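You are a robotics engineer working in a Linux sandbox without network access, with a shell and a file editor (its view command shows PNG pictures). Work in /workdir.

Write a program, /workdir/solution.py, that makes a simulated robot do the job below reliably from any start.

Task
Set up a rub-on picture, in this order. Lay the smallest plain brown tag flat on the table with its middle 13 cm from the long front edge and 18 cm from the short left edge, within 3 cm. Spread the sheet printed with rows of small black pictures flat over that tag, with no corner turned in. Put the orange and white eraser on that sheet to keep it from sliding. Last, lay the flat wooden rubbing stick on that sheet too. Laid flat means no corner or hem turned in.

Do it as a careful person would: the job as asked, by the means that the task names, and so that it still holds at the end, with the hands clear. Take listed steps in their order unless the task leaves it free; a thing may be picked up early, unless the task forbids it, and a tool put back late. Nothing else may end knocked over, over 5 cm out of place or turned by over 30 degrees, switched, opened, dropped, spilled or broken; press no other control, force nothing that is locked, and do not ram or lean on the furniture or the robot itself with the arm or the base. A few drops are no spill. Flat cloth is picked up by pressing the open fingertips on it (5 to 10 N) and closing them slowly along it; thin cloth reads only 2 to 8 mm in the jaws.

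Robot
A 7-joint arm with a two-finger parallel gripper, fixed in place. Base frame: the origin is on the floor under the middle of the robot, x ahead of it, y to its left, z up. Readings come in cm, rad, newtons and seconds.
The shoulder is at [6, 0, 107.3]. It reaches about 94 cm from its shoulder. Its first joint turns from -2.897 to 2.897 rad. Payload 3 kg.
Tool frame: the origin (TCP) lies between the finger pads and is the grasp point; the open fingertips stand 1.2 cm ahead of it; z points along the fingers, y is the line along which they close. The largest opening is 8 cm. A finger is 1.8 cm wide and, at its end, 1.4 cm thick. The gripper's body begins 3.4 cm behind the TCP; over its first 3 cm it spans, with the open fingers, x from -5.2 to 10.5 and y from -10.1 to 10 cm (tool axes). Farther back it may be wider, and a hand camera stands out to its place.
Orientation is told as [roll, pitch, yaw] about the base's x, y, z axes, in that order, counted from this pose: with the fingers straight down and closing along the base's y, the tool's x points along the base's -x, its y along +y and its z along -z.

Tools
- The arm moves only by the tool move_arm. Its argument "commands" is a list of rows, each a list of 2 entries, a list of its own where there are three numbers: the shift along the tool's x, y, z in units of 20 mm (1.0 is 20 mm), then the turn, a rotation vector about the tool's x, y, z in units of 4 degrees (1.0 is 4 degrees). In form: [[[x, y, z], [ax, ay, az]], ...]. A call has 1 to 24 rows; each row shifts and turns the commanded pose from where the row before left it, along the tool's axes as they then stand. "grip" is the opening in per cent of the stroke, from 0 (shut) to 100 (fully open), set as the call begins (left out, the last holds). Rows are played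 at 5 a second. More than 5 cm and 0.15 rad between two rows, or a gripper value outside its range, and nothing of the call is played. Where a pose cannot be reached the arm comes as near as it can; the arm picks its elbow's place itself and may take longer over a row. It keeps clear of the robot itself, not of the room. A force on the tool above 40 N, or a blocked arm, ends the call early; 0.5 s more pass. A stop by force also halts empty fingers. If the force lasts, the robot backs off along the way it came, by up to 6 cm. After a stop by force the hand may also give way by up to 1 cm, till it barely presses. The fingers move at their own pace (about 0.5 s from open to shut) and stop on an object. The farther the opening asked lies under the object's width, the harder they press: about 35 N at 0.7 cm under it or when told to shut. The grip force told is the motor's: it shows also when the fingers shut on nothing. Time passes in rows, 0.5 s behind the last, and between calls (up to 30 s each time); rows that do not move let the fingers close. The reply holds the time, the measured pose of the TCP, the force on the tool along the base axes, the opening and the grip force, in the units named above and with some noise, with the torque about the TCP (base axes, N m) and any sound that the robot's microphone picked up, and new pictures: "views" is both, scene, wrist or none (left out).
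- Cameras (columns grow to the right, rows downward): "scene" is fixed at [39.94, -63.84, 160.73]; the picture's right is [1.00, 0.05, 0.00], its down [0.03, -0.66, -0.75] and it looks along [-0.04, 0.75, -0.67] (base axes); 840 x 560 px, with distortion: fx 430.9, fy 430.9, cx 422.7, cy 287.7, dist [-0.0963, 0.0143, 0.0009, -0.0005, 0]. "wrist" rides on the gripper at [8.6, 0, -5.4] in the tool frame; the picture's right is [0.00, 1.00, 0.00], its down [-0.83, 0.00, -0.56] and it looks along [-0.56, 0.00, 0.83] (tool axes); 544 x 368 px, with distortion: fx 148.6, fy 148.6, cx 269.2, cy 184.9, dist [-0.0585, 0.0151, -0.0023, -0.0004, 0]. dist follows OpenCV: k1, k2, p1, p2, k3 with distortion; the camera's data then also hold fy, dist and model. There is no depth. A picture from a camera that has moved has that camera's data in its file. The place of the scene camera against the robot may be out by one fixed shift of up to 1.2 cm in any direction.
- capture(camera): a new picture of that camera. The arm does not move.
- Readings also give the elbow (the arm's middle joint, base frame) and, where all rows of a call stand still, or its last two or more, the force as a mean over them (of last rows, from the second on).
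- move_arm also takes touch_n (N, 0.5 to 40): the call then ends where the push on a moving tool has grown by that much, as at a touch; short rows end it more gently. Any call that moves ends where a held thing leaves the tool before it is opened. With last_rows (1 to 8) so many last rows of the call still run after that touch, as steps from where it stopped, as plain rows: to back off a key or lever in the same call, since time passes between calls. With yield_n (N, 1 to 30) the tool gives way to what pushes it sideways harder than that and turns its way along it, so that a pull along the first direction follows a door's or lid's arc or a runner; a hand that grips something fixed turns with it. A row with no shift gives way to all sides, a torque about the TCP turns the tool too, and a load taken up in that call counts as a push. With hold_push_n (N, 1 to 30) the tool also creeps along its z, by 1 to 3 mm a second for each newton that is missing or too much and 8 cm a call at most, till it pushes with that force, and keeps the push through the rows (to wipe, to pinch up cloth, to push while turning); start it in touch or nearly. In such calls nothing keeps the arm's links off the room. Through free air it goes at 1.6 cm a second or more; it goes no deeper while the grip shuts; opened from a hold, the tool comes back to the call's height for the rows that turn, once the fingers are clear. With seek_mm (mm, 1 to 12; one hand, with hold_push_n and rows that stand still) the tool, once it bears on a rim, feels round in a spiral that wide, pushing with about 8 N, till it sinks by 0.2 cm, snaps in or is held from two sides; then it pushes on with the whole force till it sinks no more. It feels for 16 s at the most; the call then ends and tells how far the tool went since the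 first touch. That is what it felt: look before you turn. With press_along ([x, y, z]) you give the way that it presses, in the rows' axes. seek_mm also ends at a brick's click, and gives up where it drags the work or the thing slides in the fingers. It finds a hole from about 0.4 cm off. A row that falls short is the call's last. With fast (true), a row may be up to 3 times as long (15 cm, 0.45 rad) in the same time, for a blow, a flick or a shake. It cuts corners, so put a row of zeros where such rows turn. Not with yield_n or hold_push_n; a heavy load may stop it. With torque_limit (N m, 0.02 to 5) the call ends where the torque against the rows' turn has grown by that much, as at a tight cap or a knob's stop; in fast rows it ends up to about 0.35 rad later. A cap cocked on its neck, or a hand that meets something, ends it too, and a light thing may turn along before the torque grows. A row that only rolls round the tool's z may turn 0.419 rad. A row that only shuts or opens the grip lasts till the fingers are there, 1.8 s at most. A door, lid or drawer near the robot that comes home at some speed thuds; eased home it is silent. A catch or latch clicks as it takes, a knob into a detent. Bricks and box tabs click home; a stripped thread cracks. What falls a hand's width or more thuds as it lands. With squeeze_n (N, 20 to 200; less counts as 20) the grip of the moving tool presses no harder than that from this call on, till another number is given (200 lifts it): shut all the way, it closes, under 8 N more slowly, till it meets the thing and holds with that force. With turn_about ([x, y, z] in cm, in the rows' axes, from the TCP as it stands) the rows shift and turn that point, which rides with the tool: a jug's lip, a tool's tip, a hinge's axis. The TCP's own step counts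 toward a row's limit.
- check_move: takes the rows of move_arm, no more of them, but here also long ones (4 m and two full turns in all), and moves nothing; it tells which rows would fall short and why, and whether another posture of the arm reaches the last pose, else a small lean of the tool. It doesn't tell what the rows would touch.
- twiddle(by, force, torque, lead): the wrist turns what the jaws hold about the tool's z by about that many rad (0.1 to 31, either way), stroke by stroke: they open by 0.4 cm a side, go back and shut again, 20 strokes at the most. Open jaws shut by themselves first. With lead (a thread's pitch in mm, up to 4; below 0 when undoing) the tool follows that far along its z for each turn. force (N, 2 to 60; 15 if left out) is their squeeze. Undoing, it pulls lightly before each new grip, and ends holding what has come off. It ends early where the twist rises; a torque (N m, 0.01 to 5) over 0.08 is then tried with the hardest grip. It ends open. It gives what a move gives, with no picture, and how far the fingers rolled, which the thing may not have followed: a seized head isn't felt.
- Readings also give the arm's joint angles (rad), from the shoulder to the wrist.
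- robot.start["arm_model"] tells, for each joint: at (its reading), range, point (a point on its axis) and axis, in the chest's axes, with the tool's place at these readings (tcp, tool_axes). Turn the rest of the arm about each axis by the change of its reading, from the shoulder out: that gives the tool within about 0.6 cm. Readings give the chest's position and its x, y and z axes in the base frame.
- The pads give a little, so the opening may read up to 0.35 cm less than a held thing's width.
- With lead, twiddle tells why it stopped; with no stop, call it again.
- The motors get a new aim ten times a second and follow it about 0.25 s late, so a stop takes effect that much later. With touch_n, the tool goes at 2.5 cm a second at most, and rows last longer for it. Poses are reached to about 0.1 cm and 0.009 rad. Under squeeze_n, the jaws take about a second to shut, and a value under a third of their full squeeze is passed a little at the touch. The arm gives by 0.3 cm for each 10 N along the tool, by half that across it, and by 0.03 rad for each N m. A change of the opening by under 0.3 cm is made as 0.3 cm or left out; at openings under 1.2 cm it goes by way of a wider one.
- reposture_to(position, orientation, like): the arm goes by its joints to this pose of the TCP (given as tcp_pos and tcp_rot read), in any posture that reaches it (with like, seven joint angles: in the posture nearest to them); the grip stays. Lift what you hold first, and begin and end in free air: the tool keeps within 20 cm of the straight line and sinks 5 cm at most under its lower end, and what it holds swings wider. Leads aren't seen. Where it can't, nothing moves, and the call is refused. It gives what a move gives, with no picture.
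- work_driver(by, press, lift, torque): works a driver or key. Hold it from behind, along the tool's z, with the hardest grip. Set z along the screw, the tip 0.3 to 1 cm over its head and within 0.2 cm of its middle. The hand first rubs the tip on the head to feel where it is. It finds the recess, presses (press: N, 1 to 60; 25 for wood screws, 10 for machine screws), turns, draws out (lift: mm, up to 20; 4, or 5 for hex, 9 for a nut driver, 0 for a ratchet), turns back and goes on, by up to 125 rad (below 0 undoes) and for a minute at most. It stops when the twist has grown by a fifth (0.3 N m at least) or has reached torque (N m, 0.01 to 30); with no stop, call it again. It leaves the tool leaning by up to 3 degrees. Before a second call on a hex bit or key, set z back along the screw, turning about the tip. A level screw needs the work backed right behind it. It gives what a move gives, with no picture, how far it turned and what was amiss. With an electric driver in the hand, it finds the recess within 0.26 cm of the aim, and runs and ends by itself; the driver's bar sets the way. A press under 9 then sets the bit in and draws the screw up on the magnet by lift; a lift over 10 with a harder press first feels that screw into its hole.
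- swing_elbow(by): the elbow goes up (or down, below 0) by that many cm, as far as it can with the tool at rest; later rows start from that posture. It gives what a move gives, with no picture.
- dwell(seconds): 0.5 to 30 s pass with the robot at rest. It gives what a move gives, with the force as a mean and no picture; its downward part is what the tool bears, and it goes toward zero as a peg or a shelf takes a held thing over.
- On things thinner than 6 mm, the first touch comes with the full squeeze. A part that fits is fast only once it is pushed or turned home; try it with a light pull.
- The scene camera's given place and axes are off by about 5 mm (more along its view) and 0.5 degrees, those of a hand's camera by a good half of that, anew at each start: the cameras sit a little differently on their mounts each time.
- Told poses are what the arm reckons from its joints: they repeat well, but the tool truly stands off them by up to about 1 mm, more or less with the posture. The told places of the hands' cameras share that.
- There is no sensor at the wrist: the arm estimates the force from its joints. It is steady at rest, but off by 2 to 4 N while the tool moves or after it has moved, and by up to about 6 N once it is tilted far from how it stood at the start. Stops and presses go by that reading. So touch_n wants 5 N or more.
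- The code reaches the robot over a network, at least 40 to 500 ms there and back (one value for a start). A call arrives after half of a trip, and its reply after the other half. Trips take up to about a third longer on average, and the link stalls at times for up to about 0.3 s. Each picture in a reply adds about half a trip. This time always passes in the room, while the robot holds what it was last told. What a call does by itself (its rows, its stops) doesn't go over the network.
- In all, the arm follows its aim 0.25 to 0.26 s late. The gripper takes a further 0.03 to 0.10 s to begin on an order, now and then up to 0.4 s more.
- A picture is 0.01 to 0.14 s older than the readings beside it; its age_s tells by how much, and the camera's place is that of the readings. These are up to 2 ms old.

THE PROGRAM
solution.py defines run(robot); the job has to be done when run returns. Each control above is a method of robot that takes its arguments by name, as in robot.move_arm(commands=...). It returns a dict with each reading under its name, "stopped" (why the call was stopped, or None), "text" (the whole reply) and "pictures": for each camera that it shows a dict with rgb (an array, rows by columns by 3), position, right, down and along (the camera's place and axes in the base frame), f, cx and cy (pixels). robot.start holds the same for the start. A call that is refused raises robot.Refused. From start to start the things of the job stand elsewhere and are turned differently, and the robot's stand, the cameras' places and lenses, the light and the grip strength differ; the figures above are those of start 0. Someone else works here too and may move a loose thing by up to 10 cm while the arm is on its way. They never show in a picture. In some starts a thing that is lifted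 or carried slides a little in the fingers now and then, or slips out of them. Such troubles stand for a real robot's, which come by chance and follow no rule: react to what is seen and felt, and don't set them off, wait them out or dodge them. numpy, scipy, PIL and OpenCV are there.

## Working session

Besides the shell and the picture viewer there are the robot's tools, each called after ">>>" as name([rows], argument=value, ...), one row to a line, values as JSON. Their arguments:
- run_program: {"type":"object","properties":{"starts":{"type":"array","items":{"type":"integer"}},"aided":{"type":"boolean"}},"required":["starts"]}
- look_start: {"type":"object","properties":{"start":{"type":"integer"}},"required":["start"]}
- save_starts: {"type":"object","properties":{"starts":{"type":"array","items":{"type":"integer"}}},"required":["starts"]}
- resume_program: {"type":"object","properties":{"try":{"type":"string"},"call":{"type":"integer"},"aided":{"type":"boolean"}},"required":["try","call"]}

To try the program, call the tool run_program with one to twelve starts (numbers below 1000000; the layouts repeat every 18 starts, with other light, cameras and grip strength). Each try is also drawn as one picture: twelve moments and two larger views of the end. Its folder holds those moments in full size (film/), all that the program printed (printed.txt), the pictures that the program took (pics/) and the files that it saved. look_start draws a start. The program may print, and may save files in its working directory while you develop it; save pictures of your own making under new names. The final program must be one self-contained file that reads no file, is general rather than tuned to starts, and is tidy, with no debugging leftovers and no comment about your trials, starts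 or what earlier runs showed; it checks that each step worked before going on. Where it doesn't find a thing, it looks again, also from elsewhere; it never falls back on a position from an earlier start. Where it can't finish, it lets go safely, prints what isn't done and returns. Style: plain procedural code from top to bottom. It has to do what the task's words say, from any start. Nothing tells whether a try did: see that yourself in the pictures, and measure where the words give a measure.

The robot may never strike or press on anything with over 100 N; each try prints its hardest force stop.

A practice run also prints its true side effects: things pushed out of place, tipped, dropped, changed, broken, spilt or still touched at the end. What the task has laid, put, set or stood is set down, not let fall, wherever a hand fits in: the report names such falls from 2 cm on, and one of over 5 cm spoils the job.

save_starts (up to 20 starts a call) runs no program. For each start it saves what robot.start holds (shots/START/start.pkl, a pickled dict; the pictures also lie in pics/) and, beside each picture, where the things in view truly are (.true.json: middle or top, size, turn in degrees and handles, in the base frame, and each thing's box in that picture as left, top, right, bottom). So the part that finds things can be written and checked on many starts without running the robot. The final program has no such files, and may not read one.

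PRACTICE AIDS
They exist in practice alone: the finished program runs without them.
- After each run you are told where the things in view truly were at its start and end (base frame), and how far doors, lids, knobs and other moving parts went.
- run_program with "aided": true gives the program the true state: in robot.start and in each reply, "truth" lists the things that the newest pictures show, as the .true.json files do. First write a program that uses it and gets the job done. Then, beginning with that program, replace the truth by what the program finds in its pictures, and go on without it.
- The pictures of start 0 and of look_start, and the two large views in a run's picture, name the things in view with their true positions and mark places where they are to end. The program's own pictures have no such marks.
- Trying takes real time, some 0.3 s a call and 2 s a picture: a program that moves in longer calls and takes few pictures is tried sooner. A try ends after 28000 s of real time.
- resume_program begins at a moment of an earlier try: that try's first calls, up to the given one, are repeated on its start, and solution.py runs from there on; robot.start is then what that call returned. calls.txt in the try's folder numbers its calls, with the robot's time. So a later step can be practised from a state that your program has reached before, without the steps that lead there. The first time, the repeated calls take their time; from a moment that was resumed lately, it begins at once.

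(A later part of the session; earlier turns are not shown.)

```bash
cd /workdir && cat src/i_look.py src/j_job.py src/z_debug.py
```

```text
# ---------------------------------------------------------------- looking

def view_from_above(robot, spot):
    """A picture with the camera looking straight down on the spot, or from as near as it gets."""
    direction = bearing(np.array(spot, float))
    rotation = attitude(direction + np.pi - 0.1, np.radians(30), direction)
    position = np.append(np.array(spot) - (rotation @ CAMERA)[:2], state['travel'])
    distance = np.linalg.norm(position[:2] - state['shoulder'][:2])
    position[:2] += heading(direction) * (np.clip(distance, 42, 82) - distance)
    fly(robot, position, rotation)
    rest(robot, grip=100, views='wrist')
    return state['view']


def change_frame(views, origin, angle):
    """Goes over to the frame that has this origin and angle in the present one."""
    for view in views:
        move_view(view, origin, angle)
    back = turned(-angle)
    state['shoulder'], state['position'] = back @ (state['shoulder'] - origin), back @ (state['position'] - origin)
    state['rotation'] = back @ state['rotation']
    state['travel'] -= origin[2]
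    state['origin'] = state['origin'] + turned(state['angle']) @ origin
    state['angle'] += angle


def find_table(robot):
    """Looks round from high up and goes over to the table's frame. Gives the views."""
    views, level = [state['view']], state['position'][2]
    stand = state['shoulder'][:2]
    for directions in ((80, 45, 10), (-25, 110, -60)):
        for direction in np.radians(directions):
            fly(robot, np.append(stand + 46 * heading(direction), level + 10), attitude(direction))
            views.append(take_view(robot))
        grid = make_grid(stand - 90, stand + 90, 0.8)
        height = table_height(views, grid, level - np.arange(10, 60, 2.0))
        height = table_height(views, grid, height + np.arange(-2, 2.1, 0.25))
        corner = table_corner(views, make_grid(stand - 90, stand + 90, 0.4), height, stand)
        if corner is not None:
            change_frame(views, np.append(corner[:2], height), corner[2])
            state['travel'] = 23.0
            return views
    raise RuntimeError("the table's corner was not found")


def sweep(robot):
    """Views from above of the whole part of the table that the arm reaches."""
    spots = ((64, 20), (58, 44), (36, 44), (19, 54), (0, 44), (19, 32), (-2, 22), (20, 14), (44, 20))
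    return [view_from_above(robot, spot) for spot in spots]


def search_table(name, views):
    """The thing anywhere in the swept part of the table, or None."""
    match = find(name, views, (36, 34), 46, bases=np.arange(0, 5.0) if name == 'stick' else (0.0,))
    debug_match(name, match)  # DBG
    return match if match['score'] > SURE[name] else None


def survey(robot):
    """Finds the table, the camera's true place on the hand, the things and what stands about."""
    if debug_resume(robot): return  # DBG
    first_views = find_table(robot)
    views = sweep(robot)
    for _ in range(2):
        error = mount_error(first_views + views, make_grid((1, 1), (76, 72), 0.2))
        for view in first_views + views:
            remount(view, error)
        state['mount'] += error[:6]
        change_frame(first_views + views, error[6] * UP, 0.0)
    state['travel'] = 23.0
    corner = table_corner(views, make_grid((-10, -10), (85, 70), 0.25), 0.0, state['shoulder'][:2])
    if corner is None or np.linalg.norm(corner[:2]) > 4:
        raise RuntimeError("the table's corner was not found again from above")
    change_frame(first_views + views, np.append(corner[:2], 0), corner[2])
    for again in (False, True):
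        if again and len(state['things']) < len(SIZE):
            views = sweep(robot)
        for name in SIZE:
            match = None if name in state['things'] else search_table(name, views)
            if match is not None:
                state['things'][name] = match
    missing = [name for name in SIZE if name not in state['things']]
    if missing:
        raise RuntimeError('not found: ' + ', '.join(missing))
    grid = make_grid(*MAPPED, 0.4)
    heights = map_table(first_views + views, grid)
    for name, thing in state['things'].items():
        heights[inside(grid['xy'], name, thing['pose'], 1.0) & (heights < 4)] = 0
    stick = state['things']['stick']
    support = np.linalg.norm(grid['xy'] - stick['pose'][:2], axis=-1) < SIZE['stick'][0] / 2 + 0.4
    heights[support] = np.maximum(heights[support], stick['base'])
    state.update(grid=grid, heights=heights, travel=max(23.0, heights.max() + 7))
    debug_survey()  # DBG


def share_in_view(name, view):
    thing = state['things'][name]
    spots = {'xy': placed(box_points(*SIZE[name][:2], 0.5), thing['pose'])[None]}
    return np.isfinite(from_above(view, spots, thing['base'] + SIZE[name][2])[..., 0]).mean()


def outline(name):
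    return placed(box_rim(*SIZE[name][:2]), state['things'][name]['pose'])


def raised(name):
    """True if the thing may lie on something or lean on it."""
    return state['things'][name]['base'] > 0 or read(state['heights'], state['grid'], outline(name), 0.0).max() > 1


def share_under_sheet():
    tag, sheet = (state['things'][name]['pose'] for name in ('tag', 'sheet'))
    return inside(placed(box_points(*SIZE['tag'][:2], 0.5), tag), 'sheet', sheet).mean()


def update(name, views, radius=13.0):
    """Looks for the thing round the place where it is expected, and keeps its pose if it is there."""
    thing = state['things'][name]
    match = find(name, views, thing['pose'][:2], radius, (thing['base'],), least_seen=0.5 if name == 'sheet' else 0.7)
    if name == 'tag' and share_under_sheet() > 0:
        if match['score'] < SURE['tag'] or not tag_on_top(match['pose'], views):
            match = find(name, views, thing['pose'][:2], 7.0,
                         hidden_by=state['things']['sheet']['pose'], least_seen=0.25)
    debug_match(name, match)  # DBG
    if match['score'] < SURE[name]:
        return False
    if name in ('sheet', 'stick'):
        match['pose'][2] = thing['pose'][2] + wrap(match['pose'][2] - thing['pose'][2], np.pi)
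    state['things'][name] = match
    return True


def tag_on_top(pose, views):
    """False if the sheet's pale face shows where it overlaps a tag at this pose."""
    spots = placed(np.vstack([box_points(6.4, 4.0, 0.3, middle=-0.8), tag_rim(-0.4)]), pose)
    spots = spots[inside(spots, 'sheet', state['things']['sheet']['pose'], -0.2)]
    if len(spots) < 5:
        return True
    warmth = warmth_of(middle_value([from_above(view, {'xy': spots[None]}, SIZE['tag'][2]) for view in views]))
    return (warmth > -0.08).sum() > (warmth <= -0.08).sum()


def glance(name, view):
    """Looks for a thing in a view that was aimed elsewhere. A slanted view only tells a clear move."""
    before = state['things'][name]
    slant = np.linalg.norm(before['pose'][:2] - view['position'][:2]) / view['position'][2]
    found = update(name, [view])
    if slant > 0.7 and np.linalg.norm(state['things'][name]['pose'][:2] - before['pose'][:2]) < 1.2 * slant:
        state['things'][name] = before
    return found


def search(robot, name, views):
    """Looks for a thing that the view from above didn't show: from the sides, then all over."""
    spot = state['things'][name]['pose'][:2]
    outward, sideways = (heading(bearing(spot) + angle) for angle in (0, np.pi / 2))
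    for side in (-1, 1):
        views = views + [view_from_above(robot, spot - 8 * outward + side * 12 * sideways)]
        if update(name, views, 18.0) or update(name, views[-1:], 18.0):
            return
    match = search_table(name, sweep(robot))
    if match is None:
        raise RuntimeError('the %s is not to be seen' % name)
    state['things'][name] = match


def measure_stick(robot):
    """Tells how the stick lies from straight above and from both its sides."""
    pose = state['things']['stick']['pose']
    views = [view_from_above(robot, placed((0, side), pose)) for side in (12, -12, 0)]
    update('stick', views[-1:], 6.0)
    match = stick_in_space(state['things']['stick']['pose'], views)
    debug_match('stick', match)  # DBG
    if match['score'] < SURE['stick']:
        raise RuntimeError('it is not clear how the stick lies')
    state['things']['stick'] = match


def look(robot, name):
    """Sees from above where the thing is now, and the others that show in the same picture."""
    things = state['things']
    before = things[name]
    view = view_from_above(robot, before['pose'][:2] - 4 * heading(bearing(before['pose'])))
    for other in ('sheet', 'tag', 'eraser', 'stick'):
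        if other != name and not raised(other) and share_in_view(other, view) > 0.9:
            glance(other, view)
    if not update(name, [view]) and not (name == 'tag' and share_under_sheet() > 0.7):
        search(robot, name, [view])
    if name == 'sheet' and not glance('tag', view) and share_under_sheet() < 0.5:
        search(robot, 'tag', [view])
    unmoved = np.linalg.norm(things[name]['pose'][:2] - before['pose'][:2]) < 1
    if name == 'stick' and not (before['base'] and unmoved) and raised(name):
        measure_stick(robot)


# ---------------------------------------------------------------- handling

def come_over(robot, name, hold, top):
    """Brings the fingertips close over the thing, looking again on the way down.

    Gives the thing's pose as seen from close by. It must still lie where the plan has it."""
    planned = state['things'][name]['pose']
    position, rotation = hand_at(hold, planned, top)
    way = way_up(position, rotation)[::-1]
    fly(robot, way[0], rotation)
    grip = {'grip': percent(hold['opening']), 'squeeze_n': 200}
    for height in (8.0,) if name == 'sheet' else (8.0, 2.8):
        points = [point for point in way if position[2] + height + 1 < point[2] < state['position'][2] - 1]
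        move(robot, [(point, rotation) for point in [*points, above(position, rotation, height)]], **grip)
        if state['things'][name]['slope']:
            continue
        seen = update(name, [take_view(robot)])
        pose = state['things'][name]['pose']
        if np.linalg.norm(pose[:2] - planned[:2]) > 1.5 or abs(wrap(pose[2] - planned[2])) > 0.4:
            raise RuntimeError('the %s has moved' % name)
        if not seen and height > 5:
            raise RuntimeError('the %s is not under the hand' % name)
    return state['things'][name]['pose']


def carry(robot, name, plan):
    """Picks the thing up, carries it low along the planned way and sets it down."""
    thing, way = state['things'][name], plan['way']
    pose = come_over(robot, name, plan['hold'], thing['base'])
    position, rotation = hand_at(plan['hold'], pose, thing['base'])
    touch_down(robot, position, rotation, SIZE[name][2])
    move(robot, [(state['position'] + GRIP[name]['lift'] * UP, rotation)])
    state['held'] = name
    rest(robot, 6, grip=percent(SIZE[name][1] - 1.0), squeeze_n=20)
    if not still_held():
        raise RuntimeError('the fingers missed the %s' % name)
    held = dict(plan['held'], offset=plan['held']['offset'] + (state['position'] - position) * UP)
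    move(robot, [(state['position'] + (way[0, 3] - thing['base']) * UP, rotation)], step=0.6)
    state['things'][name].update(base=0.0, slope=0.0)
    move(robot, [hand_at(held, step[:3], step[3]) for step in way[1:]], step=2.0)
    if not still_held():
        raise RuntimeError('the %s slipped out' % name)
    position, rotation = hand_at(held, way[-1, :3], 0.3)
    touch_down(robot, position, rotation, 1.0)
    move(robot, [(state['position'] + 0.1 * UP, rotation)])
    rest(robot, 3, grip=percent(SIZE[name][1] + RELEASE), squeeze_n=200)
    state['held'] = None
    state['things'][name]['pose'] = way[-1, :3]
    rise(robot)


def slide(robot, name, hold, way, arch=False):
    """Presses the fingertips on the thing, which they are just over, and draws it along the way.

    With arch, the fingers first close a little, so that the sheet rises between them."""
    top = state['things'][name]['base'] + SIZE[name][2]
    position, rotation = hand_at(hold, way[0], top)
    touch_down(robot, position, rotation)
    press = {'hold_push_n': ARCH_FORCE if arch else SLIDE_FORCE, 'press_along': (rotation.T @ -UP).tolist()}
    rest(robot, 4, **press)
    if arch:
        rest(robot, 4, grip=91, **press)
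    state['things'][name]['pose'] = way[-1]
    move(robot, [hand_at(hold, pose, top) for pose in way[1:]], step=0.5 if arch else 0.8, **press)
    move(robot, [(state['position'] + 2 * UP, state['rotation'])], step=1.0)
    rise(robot)


def push(robot, name, hold, way):
    """Pushes the thing along the way with the fingertips, which are just over the cloth beside it."""
    position, rotation = hand_at(hold, way[0], 0.3)
    touch_down(robot, position, rotation)
    height = state['position'][2] - position[2] + 0.4
    state['things'][name]['pose'] = way[-1]
    move(robot, [hand_at(hold, pose, height) for pose in way], step=0.5)
    rise(robot)


def fetch(robot, name, targets, stopover=None):
    """One step toward having the thing at one of the targets."""
    kind, plan = plan_fetch(name, targets, stopover)
    debug_plan(name, kind, plan)  # DBG
    if kind == 'carry':
        carry(robot, name, plan)
        return
    correction = come_over(robot, name, plan['hold'], SIZE[name][2]) - plan['way'][0]
    way = plan['way'] + np.linspace(correction * (1, 1, 0), 0, len(plan['way']))
    (push if kind == 'push' else slide)(robot, name, plan['hold'], way)


def slide_sheet(robot, target, presses, arch=False):
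    """Slides the sheet to the target pose, by the first of the presses that the hand can make."""
    things = state['things']
    things['sheet']['pose'][2] = target[2] + wrap(things['sheet']['pose'][2] - target[2], np.pi)
    plan = plan_sheet_slide(target, presses)
    if plan is None:
        raise RuntimeError('there is no safe way to slide the sheet')
    correction = come_over(robot, 'sheet', plan['hold'], 0.0) - plan['way'][0]
    tag = things['tag']
    if arch and not (glance('tag', state['view']) and things['tag'] is tag):
        raise RuntimeError('the tag is not before the sheet any more')
    slide(robot, 'sheet', plan['hold'], plan['way'] + np.linspace(correction, 0, len(plan['way'])), arch)


# ---------------------------------------------------------------- the job

def tag_laid(within=2.0):
    return np.linalg.norm(state['things']['tag']['pose'][:2] - GOAL) < within


def sheet_spread():
    tag, sheet = (state['things'][name]['pose'] for name in ('tag', 'sheet'))
    return (np.linalg.norm(sheet[:2] - tag[:2]) < 1.5 and share_under_sheet() == 1
            and state['tag_covered'])


def on_sheet(name):
    things = state['things']
    return (inside(outline(name), 'sheet', things['sheet']['pose'], -1.0).all()
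            and not (name == 'stick' and inside(outline(name), 'eraser', things['eraser']['pose'], 0.2).any()))


def clear_way(robot, blocks):
    """Moves the eraser or the stick aside if it is in the way. Gives True if it was."""
    for name in ('stick', 'eraser'):
        if blocks(outline(name)).any():
            look(robot, name)
            if blocks(outline(name)).any():
                fetch(robot, name, parking_poses(name))
                look(robot, name)
            return True
    return False


def tag_step(robot):
    """Gives True once the tag lies on its spot with its tip toward the sheet; else goes a step on."""
    look(robot, 'tag')
    pose, target = state['things']['tag']['pose'], tag_target()
    if tag_laid(1.2) and abs(wrap(pose[2] - target[2])) < 0.2:
        return True
    if clear_way(robot, lambda points: inside(points, 'tag', target, 3.0)):
        return False
    sheet = state['things']['sheet']['pose']
    if share_under_sheet() > 0 and not tag_on_top(pose, [state['view']]) or inside(outline('sheet'), 'tag', target, 0.7).any():
        aside = sheet_poses(target)[0] + np.append(heading(target[2]) * 2, 0)
        slide_sheet(robot, aside, ANY_PRESS)
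        look(robot, 'sheet')
        return False
    halfway = np.append(GOAL, pose[2] + wrap(target[2] - pose[2]) / 2)
    fetch(robot, 'tag', [target], halfway)
    return False


def sheet_step(robot):
    """Gives True once the sheet is over the tag or the tag needs laying again; else goes a step on.

    The stiff sheet would keep a crease from a pinch. So it is lined up with the tag, its edge is
    arched to get it onto the tag's tip, and from there it is slid on."""
    look(robot, 'sheet')
    tag, sheet = (state['things'][name]['pose'] for name in ('tag', 'sheet'))
    ahead, aside = own_axes(sheet[:2], tag)
    meeting = SIZE['tag'][0] / 2 + SIZE['sheet'][1] / 2
    overlap = meeting - ahead
    square = abs(aside) < 1.5 and abs(wrap(sheet[2] - tag[2] - np.pi / 2, np.pi)) < 0.15
    state['tag_covered'] = share_under_sheet() > 0 and not tag_on_top(tag, [state['view']])
    debug_sheet(overlap, aside, square)  # DBG
    if sheet_spread() or not tag_laid():
        return True
    if clear_way(robot, lambda points: sheet_lane(points, 1.2)):
        return False

    def overlapping(length):
        return np.append(placed((meeting - length, 0), tag), tag[2] + np.pi / 2)

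    if state['tag_covered'] and overlap > 4.5:
        slide_sheet(robot, overlapping(meeting), END_PRESSES)
    elif state['tag_covered'] and overlap > 0.7:
        slide_sheet(robot, overlapping(6.0), [REAR_PRESS, *END_PRESSES])
    elif square and -3 < overlap <= 0.7:
        slide_sheet(robot, overlapping(1.6), [ARCH_PRESS], arch=True)
    else:
        slide_sheet(robot, overlapping(-1.5), ANY_PRESS)
    return False


def weight_step(robot, name):
    """Gives True once the thing lies on the sheet; else goes a step on."""
    look(robot, name)
    if on_sheet(name) or not sheet_spread():
        return True
    sheet, angle = state['things']['sheet']['pose'], state['things'][name]['pose'][2]
    offsets = (2.6, 3.6, -2.6, -3.6) if name == 'eraser' else (-3.3, -4.3, -5.3, 3.3, 4.3, 5.3)
    fetch(robot, name, [np.append(placed((0, offset), sheet), option)
                        for offset in offsets for option in across(angle, sheet[2] + np.pi / 2)])
    return False


def repeat(robot, step, *arguments):
    """Repeats a step till it tells that it is through. After a mishap it lets go and looks anew."""
    mishaps = []
    for _ in range(25):
        debug_state()  # DBG
        try:
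            if step(robot, *arguments):
                return
        except (RuntimeError, robot.Refused) as mishap:
            debug_mishap(mishap)  # DBG
            mishaps.append(str(mishap))
            if len(mishaps) > 12:
                break
            let_go(robot)
    raise RuntimeError(mishaps[-1] if mishaps else 'the steps made no headway')


def left_to_do():
    if 'heights' not in state:
        return ['all of the job']
    checks = {'the tag on its spot': tag_laid(), 'the sheet over the tag': sheet_spread(),
              'the eraser on the sheet': on_sheet('eraser'), 'the stick on the sheet': on_sheet('stick')}
    return [part for part, done in checks.items() if not done]


def run(robot):
    shoulder = np.array(robot.start['chest position'], float) + robot.start['arm_model']['point'][0]
    state.clear()
    state.update(origin=np.zeros(3), angle=0.0, mount=np.zeros(6), shoulder=shoulder, things={},
                 held=None, tag_covered=False, travel=robot.start['tcp_pos'][2])
    note(robot.start)
    try:
        survey(robot)
        debug_stage(robot, 'tag')  # DBG
        for _ in range(4):
            if not (tag_laid() and state['tag_covered']):
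                repeat(robot, tag_step)
            debug_stage(robot, 'sheet')  # DBG
            repeat(robot, sheet_step)
            for name in ('eraser', 'stick'):
                if tag_laid() and sheet_spread():
                    debug_stage(robot, name)  # DBG
                    repeat(robot, weight_step, name)
            if not left_to_do():
                break
    except (RuntimeError, robot.Refused) as trouble:
        print('Stopped:', trouble)
        let_go(robot)
    undone = left_to_do()
    print('Not done: ' + '; '.join(undone) if undone else 'Done.')

def debug_truth(name):
    t = state.get('truth', {}).get({'tag': 'small tag', 'eraser': 'eraser', 'stick': 'wooden rubbing stick', 'sheet': 'rub-on transfer sheet'}[name])
    if t is None:
        return None
    f = lambda p: turned(-state['angle']) @ (np.array(p) - state['origin'])
    if name == 'sheet':
        oc = np.array([f(c) for c in t['own_corners']])
        return np.append(oc.mean(0)[:2], angle_of(oc[3] - oc[0] + oc[2] - oc[1]))
    return np.append(f(t['centre'])[:2], np.radians(t['yaw'] + (90 if name == 'tag' else 0)) - state['angle'])


def debug_pose(p):
    return 'none' if p is None else '(%.1f %.1f %.0f)' % (p[0], p[1], np.degrees(wrap(p[2])))


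def debug_reply(reply):
    import sys
    state['calls'] = state.get('calls', 0) + 1
    if state['calls'] > 600:
        raise SystemExit('call budget')
    if reply.get('truth'):
        state.setdefault('truth', {}).update({t['name']: t for t in reply['truth']})
    yaw, lean = yaw_and_lean(state['position'], state['rotation'])
    who = '<'.join(sys._getframe(k).f_code.co_name for k in (2, 3))
    debug_log('  #%d %s t%.1f p%s yaw%.0f tilt%.0f F%s w%.2f/%.0f q1 %.2f q7 %.2f %s %s' % (
        state['calls'] - 1, who, reply['time'], np.round(state['position'], 2).tolist(), np.degrees(yaw), np.degrees(np.linalg.norm(lean)),
        reply['force'], reply['gripper_width'], reply['finger_force'], reply['joint angles'][0], reply['joint angles'][6], (reply['stopped'] or '')[:90],
        'OUT OF REACH' if 'out of reach' in reply['text'] else ''))


def debug_log(text):
    with open('log.txt', 'a') as f:
        f.write(text + '\n')


def debug_match(name, match):
    debug_log('    see %s %s b%.1f%s s%.2f truth %s' % (name, debug_pose(match['pose']), match['base'], ' slope%.2f' % match['slope'] if match['slope'] else '', match['score'], debug_pose(debug_truth(name))))


def debug_survey():
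    debug_log('SURVEY origin %s angle %.2f mount %s %s tallest %.1f' % (np.round(state['origin'], 2), np.degrees(state['angle']), np.round(state['mount'][:3], 2), np.round(np.degrees(state['mount'][3:]), 2), state['heights'].max()))
    np.save('heights.npy', state['heights'].astype(np.float16))


def debug_plan(name, kind, plan):
    yaw, lean = yaw_and_lean(*hand_at(plan['hold'], plan['way'][0, :3], 0))
    debug_log('PLAN %s %s c%.1f off%s yaw%.0f tilt%.0f skew%.0f from %s to %s' % (name, kind, plan.get('cost', 0), np.round(plan['hold']['offset'][:2], 1), np.degrees(yaw), np.degrees(np.linalg.norm(lean)), np.degrees(plan['hold']['skew']), debug_pose(plan['way'][0]), debug_pose(plan['way'][-1])))


def debug_sheet(overlap, aside, square):
    debug_log('SHEET overlap %.2f aside %.2f square %s covered %s' % (overlap, aside, square, state['tag_covered']))


def debug_mishap(mishap):
    debug_log('MISHAP %s' % mishap)
    print('mishap:', mishap)


RESUME = None


def debug_state():
    import pickle
    keep = {k: v for k, v in state.items() if k not in ('view', 'grid')}
    pickle.dump(keep, open('state%03d.pkl' % (state['calls'] - 1), 'wb'))
    debug_log('STATE %d' % (state['calls'] - 1))


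def debug_resume(robot):
    import pickle
    if RESUME is None:
        return False
    state.update(pickle.load(open(RESUME, 'rb')), grid=make_grid(*MAPPED, 0.4))
    note(robot.start)
    return True


STAGES = {}


def debug_drop(robot, name, pose, height=None):
    """Staging: put the thing somewhere awkward."""
    for _ in range(5):
        look(robot, name)
        if np.linalg.norm(state['things'][name]['pose'][:2] - pose[:2]) < 3 and _:
            return
        try:
            if height is None:
                fetch(robot, name, [pose, pose + (0, 0, np.pi)])
            else:
                plan = plan_carry(name, [np.array([30, 13, 0.]), np.array([30, 13, np.pi])])
                thing = state['things'][name]
                p = come_over(robot, name, plan['hold'], thing['base'])
                position, rotation = hand_at(plan['hold'], p, thing['base'])
                touch_down(robot, position, rotation, 0.2)
                rest(robot, 6, grip=0, squeeze_n=20)
                move(robot, [(state['position'] + 0.5 * UP, rotation)])
                move(robot, [(state['position'] + np.append(pose[:2] - p[:2], 0), turned(pose[2]) @ rotation)], step=2)
                rest(robot, 4, grip=40, squeeze_n=200)
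                state['things'][name].update(base=0.0, pose=np.append(state['position'][:2], p[2]))
                rise(robot)
                return
        except RuntimeError as e:
            debug_log('staging: %s' % e)
            let_go(robot)


def debug_stage(robot, phase):
    if phase in STAGES:
        debug_log('STAGE %s' % phase)
        STAGES.pop(phase)(robot)
        debug_log('STAGED %s' % phase)
```

>>> run_program(starts=[19,21,5,7,12,14,15,17], aided=true)

```text
start 19: the program ran to its end; ended at 299 s after 144 calls; force stops 0; side effects: none; picture: runs/016_start19/film.png
truly, at the start (base frame, cm): small tag middle [35.3, 69.9, 90.1], turned -45.0 degrees; near left table corner top [14.1, 45.3, 90.0], turned -45.0 degrees; rub-on transfer sheet middle [36.1, 29.0, 90.0], its own corners [[24.6, 23.2, 90.1], [37.7, 16.3, 90.0], [47.5, 34.8, 90.0], [34.4, 41.7, 90.1]], 100% lying open; eraser middle [51.9, 44.5, 90.6], turned -72.0 degrees; wooden rubbing stick middle [50.9, 18.4, 93.1], turned -45.0 degrees; cotton rag middle [38.1, 53.6, 90.1], its own corners [[27.3, 56.7, 90.1], [42.2, 43.5, 90.1], [42.6, 43.7, 90.3], [27.6, 56.6, 90.3]], 53% lying open; sanding block middle [50.9, 18.4, 91.5], turned 45.0 degrees; mister button middle [22.2, 69.7, 103.4], slid to -0.0 (shut 0.0, open 0.7); sponge middle [51.2, 59.8, 91.6]; water mister middle [22.2, 69.7, 96.0], turned -45.0 degrees; white backing paper middle [63.2, 44.7, 90.0], its own corners [[50.5, 42.6, 90.0], [60.9, 32.1, 90.0], [75.9, 46.8, 90.0], [65.6, 57.3, 90.0]], 100% lying open
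truly, at the end (base frame, cm): small tag middle [14.5, 45.3, 90.1], turned -135.0 degrees; near left table corner top [14.1, 45.3, 90.0], turned -45.0 degrees; rub-on transfer sheet middle [14.7, 45.2, 90.2], its own corners [[2.1, 43.0, 90.0], [12.5, 32.5, 90.0], [27.4, 47.3, 90.0], [17.0, 57.8, 90.0]], 100% lying open; eraser middle [13.2, 46.8, 90.9], turned -135.0 degrees; wooden rubbing stick middle [17.2, 42.8, 90.4], turned -135.0 degrees; mister button middle [22.2, 69.7, 103.4], slid to -0.0 (shut 0.0, open 0.7); cotton rag middle [38.1, 53.6, 90.1], its own corners [[27.3, 56.7, 90.1], [42.2, 43.5, 90.1], [42.6, 43.7, 90.3], [27.6, 56.6, 90.3]], 53% lying open; water mister middle [22.2, 69.7, 96.0], turned -45.0 degrees
truly, parts that move: mister button slides from 0 (shut) to 7 (open) mm: -0 at the start, -0 to -0 on the way, -0 at the end
Done.

start 21: the program ran to its end; ended at 299 s after 140 calls; force stops 0; side effects: none; picture: runs/016_start21/film.png
truly, at the start (base frame, cm): small tag middle [41.2, 81.1, 90.1], turned -45.0 degrees; near left table corner top [14.1, 52.3, 90.0], turned -45.0 degrees; rub-on transfer sheet middle [36.0, 36.1, 90.0], its own corners [[24.6, 30.3, 90.1], [37.7, 23.3, 90.0], [47.5, 41.9, 90.0], [34.4, 48.8, 90.1]], 100% lying open; eraser middle [52.9, 54.6, 90.6], turned -176.0 degrees; wooden rubbing stick middle [50.9, 25.5, 93.1], turned -45.0 degrees; mister button middle [22.2, 76.7, 103.4], slid to -0.0 (shut 0.0, open 0.7); cotton rag middle [38.1, 60.7, 90.1], its own corners [[27.3, 63.8, 90.1], [42.2, 50.6, 90.1], [42.6, 50.8, 90.3], [27.6, 63.7, 90.3]], 53% lying open; water mister middle [22.2, 76.7, 96.0], turned -45.0 degrees; sanding block middle [50.9, 25.5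, 91.5], turned 45.0 degrees
truly, at the end (base frame, cm): small tag middle [14.4, 52.3, 90.1], turned -135.0 degrees; near left table corner top [14.1, 52.3, 90.0], turned -45.0 degrees; rub-on transfer sheet middle [14.7, 52.0, 90.2], its own corners [[2.0, 49.8, 90.0], [12.5, 39.3, 90.0], [27.3, 54.2, 90.0], [16.9, 64.6, 90.0]], 100% lying open; eraser middle [12.7, 54.0, 90.9], turned -135.0 degrees; wooden rubbing stick middle [17.1, 49.3, 90.4], turned 45.0 degrees; mister button middle [22.2, 76.7, 103.4], slid to -0.0 (shut 0.0, open 0.7); cotton rag middle [38.1, 60.7, 90.1], its own corners [[27.3, 63.8, 90.1], [42.2, 50.6, 90.1], [42.6, 50.8, 90.3], [27.6, 63.7, 90.3]], 53% lying open; water mister middle [22.2, 76.7, 96.0], turned -45.0 degrees
truly, parts that move: mister button slides from 0 (shut) to 7 (open) mm: -0 at the start, -0 to -0 on the way, -0 at the end
mishap: the tag slipped out
mishap: a move was stopped: stopped in row 21: the held thing left the tool; the commanded pose is now the measured one
Done.

start 5: the program ran to its end; ended at 369 s after 169 calls; force stops 0; side effects: none; picture: runs/016_start5/film.png
truly, at the start (base frame, cm): small tag middle [88.3, 29.4, 90.1], turned -90.0 degrees; near left table corner top [52.0, 27.0, 90.0], turned -90.0 degrees; rub-on transfer sheet middle [56.0, 0.0, 90.0], its own corners [[43.8, 4.0, 90.1], [48.1, -10.2, 90.0], [68.2, -4.0, 90.0], [63.9, 10.1, 90.1]], 100% lying open; eraser middle [75.4, -0.2, 90.6], turned -8.0 degrees; wooden rubbing stick middle [59.0, -18.0, 93.1], turned -90.0 degrees; sanding block middle [59.0, -18.0, 91.5], turned 0.0 degrees
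truly, at the end (base frame, cm): small tag middle [51.9, 26.9, 90.1], turned -180.0 degrees; near left table corner top [52.0, 27.0, 90.0], turned -90.0 degrees; rub-on transfer sheet middle [52.0, 26.6, 90.2], its own corners [[41.4, 33.9, 90.0], [41.5, 19.1, 90.0], [62.5, 19.2, 90.0], [62.4, 34.0, 90.0]], 100% lying open; eraser middle [52.1, 29.2, 90.9], turned 1.0 degrees; wooden rubbing stick middle [51.5, 23.3, 90.4], turned -179.0 degrees; mister button middle [75.0, 38.5, 103.4], slid to -0.0 (shut 0.0, open 0.7); cotton rag middle [74.8, 16.0, 90.1], its own corners [[69.4, 25.7, 90.1], [70.6, 5.9, 90.1], [71.1, 5.8, 90.3], [69.6, 25.5, 90.3]], 53% lying open; water mister middle [75.0, 38.5, 96.0], turned -90.0 degrees
truly, parts that move: mister button slides from 0 (shut) to 7 (open) mm: -0 at the start, -0 to -0 on the way, -0 at the end
mishap: the tag has moved
mishap: a move was stopped: stopped in row 1: the held thing left the tool; the commanded pose is now the measured one
Done.

start 7: the program ran to its end; ended at 347 s after 164 calls; force stops 0; side effects: none; picture: runs/016_start7/film.png
truly, at the start (base frame, cm): small tag middle [38.9, 79.8, 90.1], turned -45.0 degrees; near left table corner top [14.1, 52.3, 90.0], turned -45.0 degrees; rub-on transfer sheet middle [36.0, 36.1, 90.0], its own corners [[24.6, 30.3, 90.1], [37.7, 23.3, 90.0], [47.5, 41.9, 90.0], [34.4, 48.8, 90.1]], 100% lying open; eraser middle [29.5, 48.0, 90.6], turned 64.0 degrees; wooden rubbing stick middle [50.9, 25.5, 93.1], turned -45.0 degrees; mister button middle [22.2, 76.7, 103.4], slid to -0.0 (shut 0.0, open 0.7); water mister middle [22.2, 76.7, 96.0], turned -45.0 degrees; cotton rag middle [38.1, 60.7, 90.1], its own corners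 [[27.3, 63.8, 90.1], [42.2, 50.6, 90.1], [42.6, 50.8, 90.3], [27.6, 63.7, 90.3]], 53% lying open
truly, at the end (base frame, cm): small tag middle [14.1, 52.4, 90.1], turned -135.0 degrees; near left table corner top [14.1, 52.3, 90.0], turned -45.0 degrees; rub-on transfer sheet middle [14.4, 52.2, 90.2], its own corners [[1.7, 50.1, 90.0], [12.1, 39.6, 90.0], [27.0, 54.3, 90.0], [16.6, 64.8, 90.0]], 100% lying open; eraser middle [12.8, 54.3, 90.9], turned 45.0 degrees; wooden rubbing stick middle [16.7, 50.0, 90.4], turned -135.0 degrees; cotton rag middle [38.1, 60.7, 90.1], its own corners [[27.3, 63.8, 90.1], [42.2, 50.6, 90.1], [42.6, 50.8, 90.3], [27.6, 63.7, 90.3]], 53% lying open; water mister middle [22.2, 76.7, 96.0], turned -45.0 degrees
truly, parts that move: mister button slides from 0 (shut) to 7 (open) mm: -0 at the start, -0 to -0 on the way, -0 at the end
Done.

start 12: the program ran to its end; ended at 302 s after 143 calls; force stops 0; side effects: none; picture: runs/016_start12/film.png
truly, at the start (base frame, cm): small tag middle [33.9, 76.5, 90.1], turned -45.0 degrees; near left table corner top [17.7, 55.9, 90.0], turned -45.0 degrees; rub-on transfer sheet middle [39.6, 39.6, 90.0], its own corners [[28.1, 33.8, 90.1], [41.2, 26.9, 90.0], [51.1, 45.4, 90.0], [38.0, 52.3, 90.1]], 100% lying open; eraser middle [60.1, 38.0, 90.6], turned -110.0 degrees; wooden rubbing stick middle [54.4, 29.0, 93.1], turned -45.0 degrees; sanding block middle [54.4, 29.0, 91.5], turned 45.0 degrees
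truly, at the end (base frame, cm): small tag middle [18.2, 55.8, 90.1], turned -136.0 degrees; near left table corner top [17.7, 55.9, 90.0], turned -45.0 degrees; rub-on transfer sheet middle [18.1, 56.1, 90.2], its own corners [[5.5, 53.8, 90.0], [16.0, 43.4, 90.0], [30.8, 58.3, 90.0], [20.3, 68.7, 90.0]], 100% lying open; eraser middle [16.8, 57.4, 90.9], turned -135.0 degrees; wooden rubbing stick middle [20.6, 53.7, 90.4], turned -135.0 degrees; mister button middle [25.8, 80.3, 103.4], slid to -0.0 (shut 0.0, open 0.7); cotton rag middle [41.6, 64.2, 90.1], its own corners [[30.9, 67.3, 90.1], [45.7, 54.1, 90.1], [46.2, 54.3, 90.3], [31.2, 67.2, 90.3]], 53% lying open; water mister middle [25.8, 80.3, 96.0], turned -45.0 degrees
truly, parts that move: mister button slides from 0 (shut) to 7 (open) mm: -0 at the start, -0 to -0 on the way, -0 at the end
Done.

start 14: the program ran to its end; ended at 363 s after 159 calls; force stops 0; side effects: none; picture: runs/016_start14/film.png
truly, at the start (base frame, cm): small tag middle [31.5, 83.7, 90.1], turned -45.0 degrees; near left table corner top [14.1, 59.4, 90.0], turned -45.0 degrees; rub-on transfer sheet middle [36.0, 43.1, 90.0], its own corners [[24.6, 37.3, 90.1], [37.7, 30.4, 90.0], [47.5, 49.0, 90.0], [34.4, 55.9, 90.1]], 100% lying open; eraser middle [56.7, 41.3, 90.6], turned -162.0 degrees; wooden rubbing stick middle [50.9, 32.5, 93.1], turned -45.0 degrees
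truly, at the end (base frame, cm): small tag middle [14.2, 59.3, 90.1], turned -136.0 degrees; near left table corner top [14.1, 59.4, 90.0], turned -45.0 degrees; rub-on transfer sheet middle [14.2, 59.3, 90.2], its own corners [[1.6, 57.2, 90.0], [12.0, 46.7, 90.0], [26.9, 61.5, 90.0], [16.4, 72.0, 90.0]], 100% lying open; eraser middle [12.7, 61.1, 90.9], turned -135.0 degrees; wooden rubbing stick middle [16.4, 56.8, 90.4], turned 45.0 degrees; mister button middle [22.2, 83.8, 103.4], slid to -0.0 (shut 0.0, open 0.7); cotton rag middle [38.1, 67.8, 90.1], its own corners [[27.3, 70.8, 90.1], [42.2, 57.6, 90.1], [42.6, 57.9, 90.3], [27.6, 70.8, 90.3]], 53% lying open; water mister middle [22.2, 83.8, 96.0], turned -45.0 degrees
truly, parts that move: mister button slides from 0 (shut) to 7 (open) mm: -0 at the start, -0 to -0 on the way, -0 at the end
mishap: a move was stopped: stopped in row 22: the held thing left the tool; the commanded pose is now the measured one
Done.

start 15: the program ran to its end; ended at 380 s after 159 calls; force stops 0; side effects: none; picture: runs/016_start15/film.png
truly, at the start (base frame, cm): small tag middle [82.4, 28.9, 90.1], turned -90.0 degrees; near left table corner top [47.0, 27.0, 90.0], turned -90.0 degrees; rub-on transfer sheet middle [51.0, 0.0, 90.0], its own corners [[38.8, 4.0, 90.1], [43.1, -10.2, 90.0], [63.2, -4.0, 90.0], [58.9, 10.1, 90.1]], 100% lying open; eraser middle [66.8, -12.5, 90.6], turned -149.0 degrees; wooden rubbing stick middle [54.0, -18.0, 93.1], turned -90.0 degrees; mister button middle [70.0, 38.5, 103.4], slid to -0.0 (shut 0.0, open 0.7); water mister middle [70.0, 38.5, 96.0], turned -90.0 degrees; cotton rag middle [69.8, 16.0, 90.1], its own corners [[64.4, 25.7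, 90.1], [65.6, 5.9, 90.1], [66.1, 5.8, 90.3], [64.6, 25.5, 90.3]], 53% lying open
truly, at the end (base frame, cm): small tag middle [47.3, 26.9, 90.1], turned 180.0 degrees; near left table corner top [47.0, 27.0, 90.0], turned -90.0 degrees; rub-on transfer sheet middle [47.4, 26.6, 90.2], its own corners [[37.0, 34.1, 90.0], [36.8, 19.3, 90.0], [57.8, 19.1, 90.0], [58.0, 33.9, 90.0]], 100% lying open; eraser middle [47.6, 29.4, 90.9], turned 178.0 degrees; wooden rubbing stick middle [47.2, 23.5, 90.4], turned -1.0 degrees; mister button middle [70.0, 38.5, 103.4], slid to -0.0 (shut 0.0, open 0.7); cotton rag middle [69.8, 16.0, 90.1], its own corners [[64.4, 25.7, 90.1], [65.6, 5.9, 90.1], [66.1, 5.8, 90.3], [64.6, 25.5, 90.3]], 53% lying open; water mister middle [70.0, 38.5, 96.0], turned -90.0 degrees
truly, parts that move: mister button slides from 0 (shut) to 7 (open) mm: -0 at the start, -0 to -0 on the way, -0 at the end
mishap: a move was stopped: stopped in row 14: the held thing left the tool; the commanded pose is now the measured one
Done.

start 17: the program ran to its end; ended at 516 s after 200 calls; force stops 0; side effects: none; picture: runs/016_start17/film.png
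truly, at the start (base frame, cm): small tag middle [31.8, 83.5, 90.1], turned -45.0 degrees; near left table corner top [14.1, 59.4, 90.0], turned -45.0 degrees; rub-on transfer sheet middle [36.0, 43.1, 90.0], its own corners [[24.6, 37.3, 90.1], [37.7, 30.4, 90.0], [47.5, 49.0, 90.0], [34.4, 55.9, 90.1]], 100% lying open; eraser middle [54.3, 47.3, 90.6], turned 101.0 degrees; wooden rubbing stick middle [50.9, 32.5, 93.1], turned -45.0 degrees
truly, at the end (base frame, cm): small tag middle [14.4, 59.2, 90.1], turned -135.0 degrees; near left table corner top [14.1, 59.4, 90.0], turned -45.0 degrees; rub-on transfer sheet middle [14.5, 59.1, 90.2], its own corners [[1.9, 57.0, 90.0], [12.2, 46.5, 90.0], [27.2, 61.1, 90.0], [16.9, 71.7, 90.0]], 100% lying open; eraser middle [13.1, 61.1, 90.9], turned 44.0 degrees; wooden rubbing stick middle [16.9, 56.7, 90.4], turned 44.0 degrees; cotton rag middle [38.1, 67.8, 90.1], its own corners [[27.3, 70.8, 90.1], [42.2, 57.6, 90.1], [42.6, 57.9, 90.3], [27.6, 70.8, 90.3]], 53% lying open; water mister middle [22.2, 83.8, 96.0], turned -45.0 degrees
truly, parts that move: mister button slides from 0 (shut) to 7 (open) mm: -0 at the start, -0 to -0 on the way, -0 at the end
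mishap: a move was stopped: stopped in row 3: the held thing left the tool; the commanded pose is now the measured one
mishap: a move was stopped: stopped in row 24: the held thing left the tool; the commanded pose is now the measured one
mishap: the stick has moved
mishap: a move was stopped: stopped in row 16: the held thing left the tool; the commanded pose is now the measured one
mishap: a move was stopped: stopped in row 6: the held thing left the tool; the commanded pose is now the measured one
Done.
```

```bash
cd /workdir; for s in 19 21 5 7 12 14 15 17; do echo == $s; grep -E "PLAN|MISHAP|SHEET" runs/016_start$s/log.txt | cut -c1-150; done
```

```text
== 19
PLAN tag drag c0.0 off[ 0.5 -1.7] yaw162 tilt18 skew0 from (15.1 45.2 90) to (14.2 22.2 90)
PLAN tag carry c0.2 off[-0.3  0. ] yaw264 tilt0 skew0 from (14.5 24.8 84) to (18.0 13.0 0)
SHEET overlap -14.27 aside 3.86 square False covered False
SHEET overlap -1.50 aside 0.01 square True covered False
SHEET overlap 1.60 aside -0.27 square True covered True
SHEET overlap 6.01 aside 0.22 square True covered True
SHEET overlap 12.10 aside -0.00 square True covered True
PLAN eraser carry c1.0 off[ 0. -0.] yaw153 tilt0 skew0 from (44.8 39.0 -27) to (15.9 13.1 -90)
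PLAN stick carry c0.0 off[0. 0.] yaw180 tilt0 skew0 from (62.8 20.0 -180) to (21.5 13.2 90)
== 21
PLAN tag drag c0.0 off[-3.1 -2.2] yaw174 tilt18 skew0 from (16.3 52.3 90) to (14.4 22.3 90)
PLAN tag carry c0.2 off[-0.3  0. ] yaw269 tilt0 skew0 from (14.4 23.1 89) to (18.0 13.0 0)
MISHAP the tag slipped out
SHEET overlap -14.35 aside 3.86 square False covered False
SHEET overlap -1.48 aside -0.04 square True covered False
SHEET overlap 1.61 aside -0.04 square True covered True
SHEET overlap 5.76 aside 0.19 square True covered True
SHEET overlap 12.26 aside 0.13 square True covered True
PLAN eraser carry c1.0 off[0. 0.] yaw233 tilt0 skew0 from (43.4 42.0 -127) to (15.6 13.1 -90)
PLAN stick carry c0.0 off[0. 0.] yaw0 tilt0 skew0 from (62.7 20.0 0) to (21.6 13.1 90)
MISHAP a move was stopped: stopped in row 21: the held thing left the tool; the commanded pose is now the measured one
== 5
PLAN tag drag c0.0 off[-0.9 -2. ] yaw162 tilt24 skew0 from (15.2 49.2 90) to (14.3 22.2 90)
MISHAP the tag has moved
PLAN tag drag c0.0 off[-0.8 -2.1] yaw161 tilt18 skew0 from (20.2 48.5 101) to (14.3 23.5 101)
PLAN tag carry c1.4 off[-2.  0.] yaw269 tilt0 skew0 from (14.8 29.8 89) to (18.0 13.0 0)
SHEET overlap -14.28 aside 4.03 square False covered False
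SHEET overlap -1.35 aside -0.29 square True covered False
SHEET overlap 1.81 aside -0.25 square True covered True
SHEET overlap 6.20 aside -0.27 square True covered True
SHEET overlap 12.24 aside -0.01 square True covered True
PLAN eraser carry c0.6 off[-1.  0.] yaw82 tilt0 skew0 from (44.7 36.3 82) to (15.4 12.9 90)
MISHAP a move was stopped: stopped in row 1: the held thing left the tool; the commanded pose is now the measured one
PLAN eraser carry c0.0 off[0. 0.] yaw94 tilt0 skew0 from (8.2 23.3 94) to (15.4 12.9 90)
PLAN stick carry c0.0 off[0. 0.] yaw180 tilt0 skew0 from (62.5 20.0 180) to (21.3 12.9 90)
== 7
PLAN tag drag c0.0 off[-0.9 -2.4] yaw198 tilt18 skew0 from (15.7 49.9 90) to (14.7 21.9 90)
PLAN tag carry c0.2 off[-0.3  0. ] yaw267 tilt0 skew0 from (14.8 23.9 87) to (18.0 13.0 0)
SHEET overlap -14.38 aside 4.00 square False covered False
PLAN eraser carry c0.0 off[0. 0.] yaw110 tilt0 skew0 from (31.7 20.7 110) to (14.0 30.0 90)
SHEET overlap -14.43 aside 3.76 square False covered False
SHEET overlap -1.35 aside 0.50 square True covered False
SHEET overlap 1.50 aside 0.02 square True covered True
SHEET overlap 6.01 aside 0.14 square True covered True
SHEET overlap 12.25 aside 0.15 square True covered True
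PLAN eraser carry c1.2 off[-2.  0.] yaw90 tilt0 skew0 from (14.0 30.0 90) to (15.4 13.1 90)
PLAN stick carry c0.0 off[0. 0.] yaw180 tilt0 skew0 from (62.7 20.0 -180) to (21.3 13.1 90)
== 12
PLAN tag drag c0.0 off[-0.8 -2.2] yaw175 tilt6 skew0 from (14.5 38.8 91) to (14.6 21.8 91)
PLAN tag carry c0.2 off[-0.3  0. ] yaw269 tilt0 skew0 from (14.7 23.1 89) to (18.0 13.0 0)
SHEET overlap -14.13 aside 3.88 square False covered False
SHEET overlap -1.62 aside 0.30 square True covered False
SHEET overlap 1.52 aside -0.16 square True covered True
SHEET overlap 5.81 aside 0.42 square True covered True
SHEET overlap 12.20 aside 0.06 square True covered True
PLAN eraser carry c2.8 off[ 0. -0.] yaw115 tilt0 skew0 from (60.2 30.4 -65) to (15.9 13.1 -90)
PLAN stick carry c0.0 off[0. 0.] yaw180 tilt0 skew0 from (62.7 20.0 180) to (21.2 13.2 90)
== 14
PLAN tag drag c0.0 off[-0.8 -2. ] yaw162 tilt24 skew0 from (12.6 42.4 90) to (14.6 22.4 90)
PLAN tag carry c0.2 off[-0.3  0. ] yaw269 tilt0 skew0 from (14.5 24.4 89) to (18.0 13.0 0)
SHEET overlap -14.15 aside 3.98 square False covered False
SHEET overlap -1.55 aside 0.29 square True covered False
SHEET overlap 1.35 aside 0.13 square True covered True
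SHEET overlap 5.88 aside 0.08 square True covered True
SHEET overlap 12.24 aside -0.06 square True covered True
PLAN eraser carry c1.3 off[-2.  0.] yaw244 tilt0 skew0 from (60.5 30.4 -116) to (15.6 12.9 -90)
MISHAP a move was stopped: stopped in row 22: the held thing left the tool; the commanded pose is now the measured one
PLAN eraser carry c0.0 off[0. 0.] yaw270 tilt0 skew0 from (38.9 15.4 -90) to (15.4 12.9 -90)
PLAN stick carry c0.0 off[0. 0.] yaw0 tilt0 skew0 from (62.7 20.2 0) to (21.1 12.9 90)
== 15
PLAN tag drag c0.0 off[ 1.1 -2. ] yaw186 tilt12 skew0 from (15.8 48.3 90) to (13.9 22.3 90)
PLAN tag carry c0.2 off[-0.3  0. ] yaw259 tilt0 skew0 from (14.2 25.4 79) to (18.0 13.0 0)
SHEET overlap -14.35 aside 3.82 square False covered False
SHEET overlap -1.55 aside 0.18 square True covered False
SHEET overlap 1.59 aside -0.03 square True covered True
SHEET overlap 5.94 aside 0.04 square True covered True
SHEET overlap 12.32 aside 0.14 square True covered True
PLAN eraser carry c0.0 off[ 0. -0.] yaw122 tilt0 skew0 from (57.1 32.8 -58) to (15.5 13.3 -91)
MISHAP a move was stopped: stopped in row 14: the held thing left the tool; the commanded pose is now the measured one
PLAN eraser carry c0.0 off[0. 0.] yaw272 tilt0 skew0 from (7.1 19.5 -88) to (15.5 13.3 -91)
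PLAN stick carry c0.0 off[0. 0.] yaw-0 tilt0 skew0 from (62.8 20.0 -0) to (21.4 13.2 89)
== 17
PLAN tag drag c0.0 off[-0.8 -2. ] yaw162 tilt24 skew0 from (13.1 42.5 90) to (14.2 22.5 90)
PLAN tag carry c0.2 off[-0.3  0. ] yaw269 tilt0 skew0 from (13.9 24.3 89) to (18.0 13.0 0)
SHEET overlap -14.25 aside 4.03 square False covered False
SHEET overlap -1.55 aside 0.09 square True covered False
SHEET overlap 1.59 aside -0.15 square True covered True
SHEET overlap 5.96 aside 0.16 square True covered True
SHEET overlap 12.25 aside 0.10 square True covered True
PLAN eraser carry c0.0 off[0. 0.] yaw146 tilt0 skew0 from (54.6 32.8 146) to (15.6 13.1 90)
PLAN stick carry c0.0 off[0. 0.] yaw0 tilt0 skew0 from (62.7 20.0 0) to (21.4 13.1 89)
MISHAP a move was stopped: stopped in row 3: the held thing left the tool; the commanded pose is now the measured one
PLAN stick carry c0.0 off[0. 0.] yaw-1 tilt0 skew0 from (62.7 18.7 -1) to (21.4 13.1 89)
MISHAP a move was stopped: stopped in row 24: the held thing left the tool; the commanded pose is now the measured one
PLAN stick carry c0.0 off[0. 0.] yaw72 tilt0 skew0 from (52.7 8.7 72) to (21.4 13.1 89)
MISHAP the stick has moved
PLAN stick carry c0.0 off[0. 0.] yaw71 tilt0 skew0 from (48.1 5.4 71) to (21.4 13.1 89)
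MISHAP a move was stopped: stopped in row 16: the held thing left the tool; the commanded pose is now the measured one
PLAN stick carry c0.0 off[0. 0.] yaw89 tilt0 skew0 from (31.4 13.9 89) to (21.5 13.1 89)
MISHAP a move was stopped: stopped in row 6: the held thing left the tool; the commanded pose is now the measured one
```

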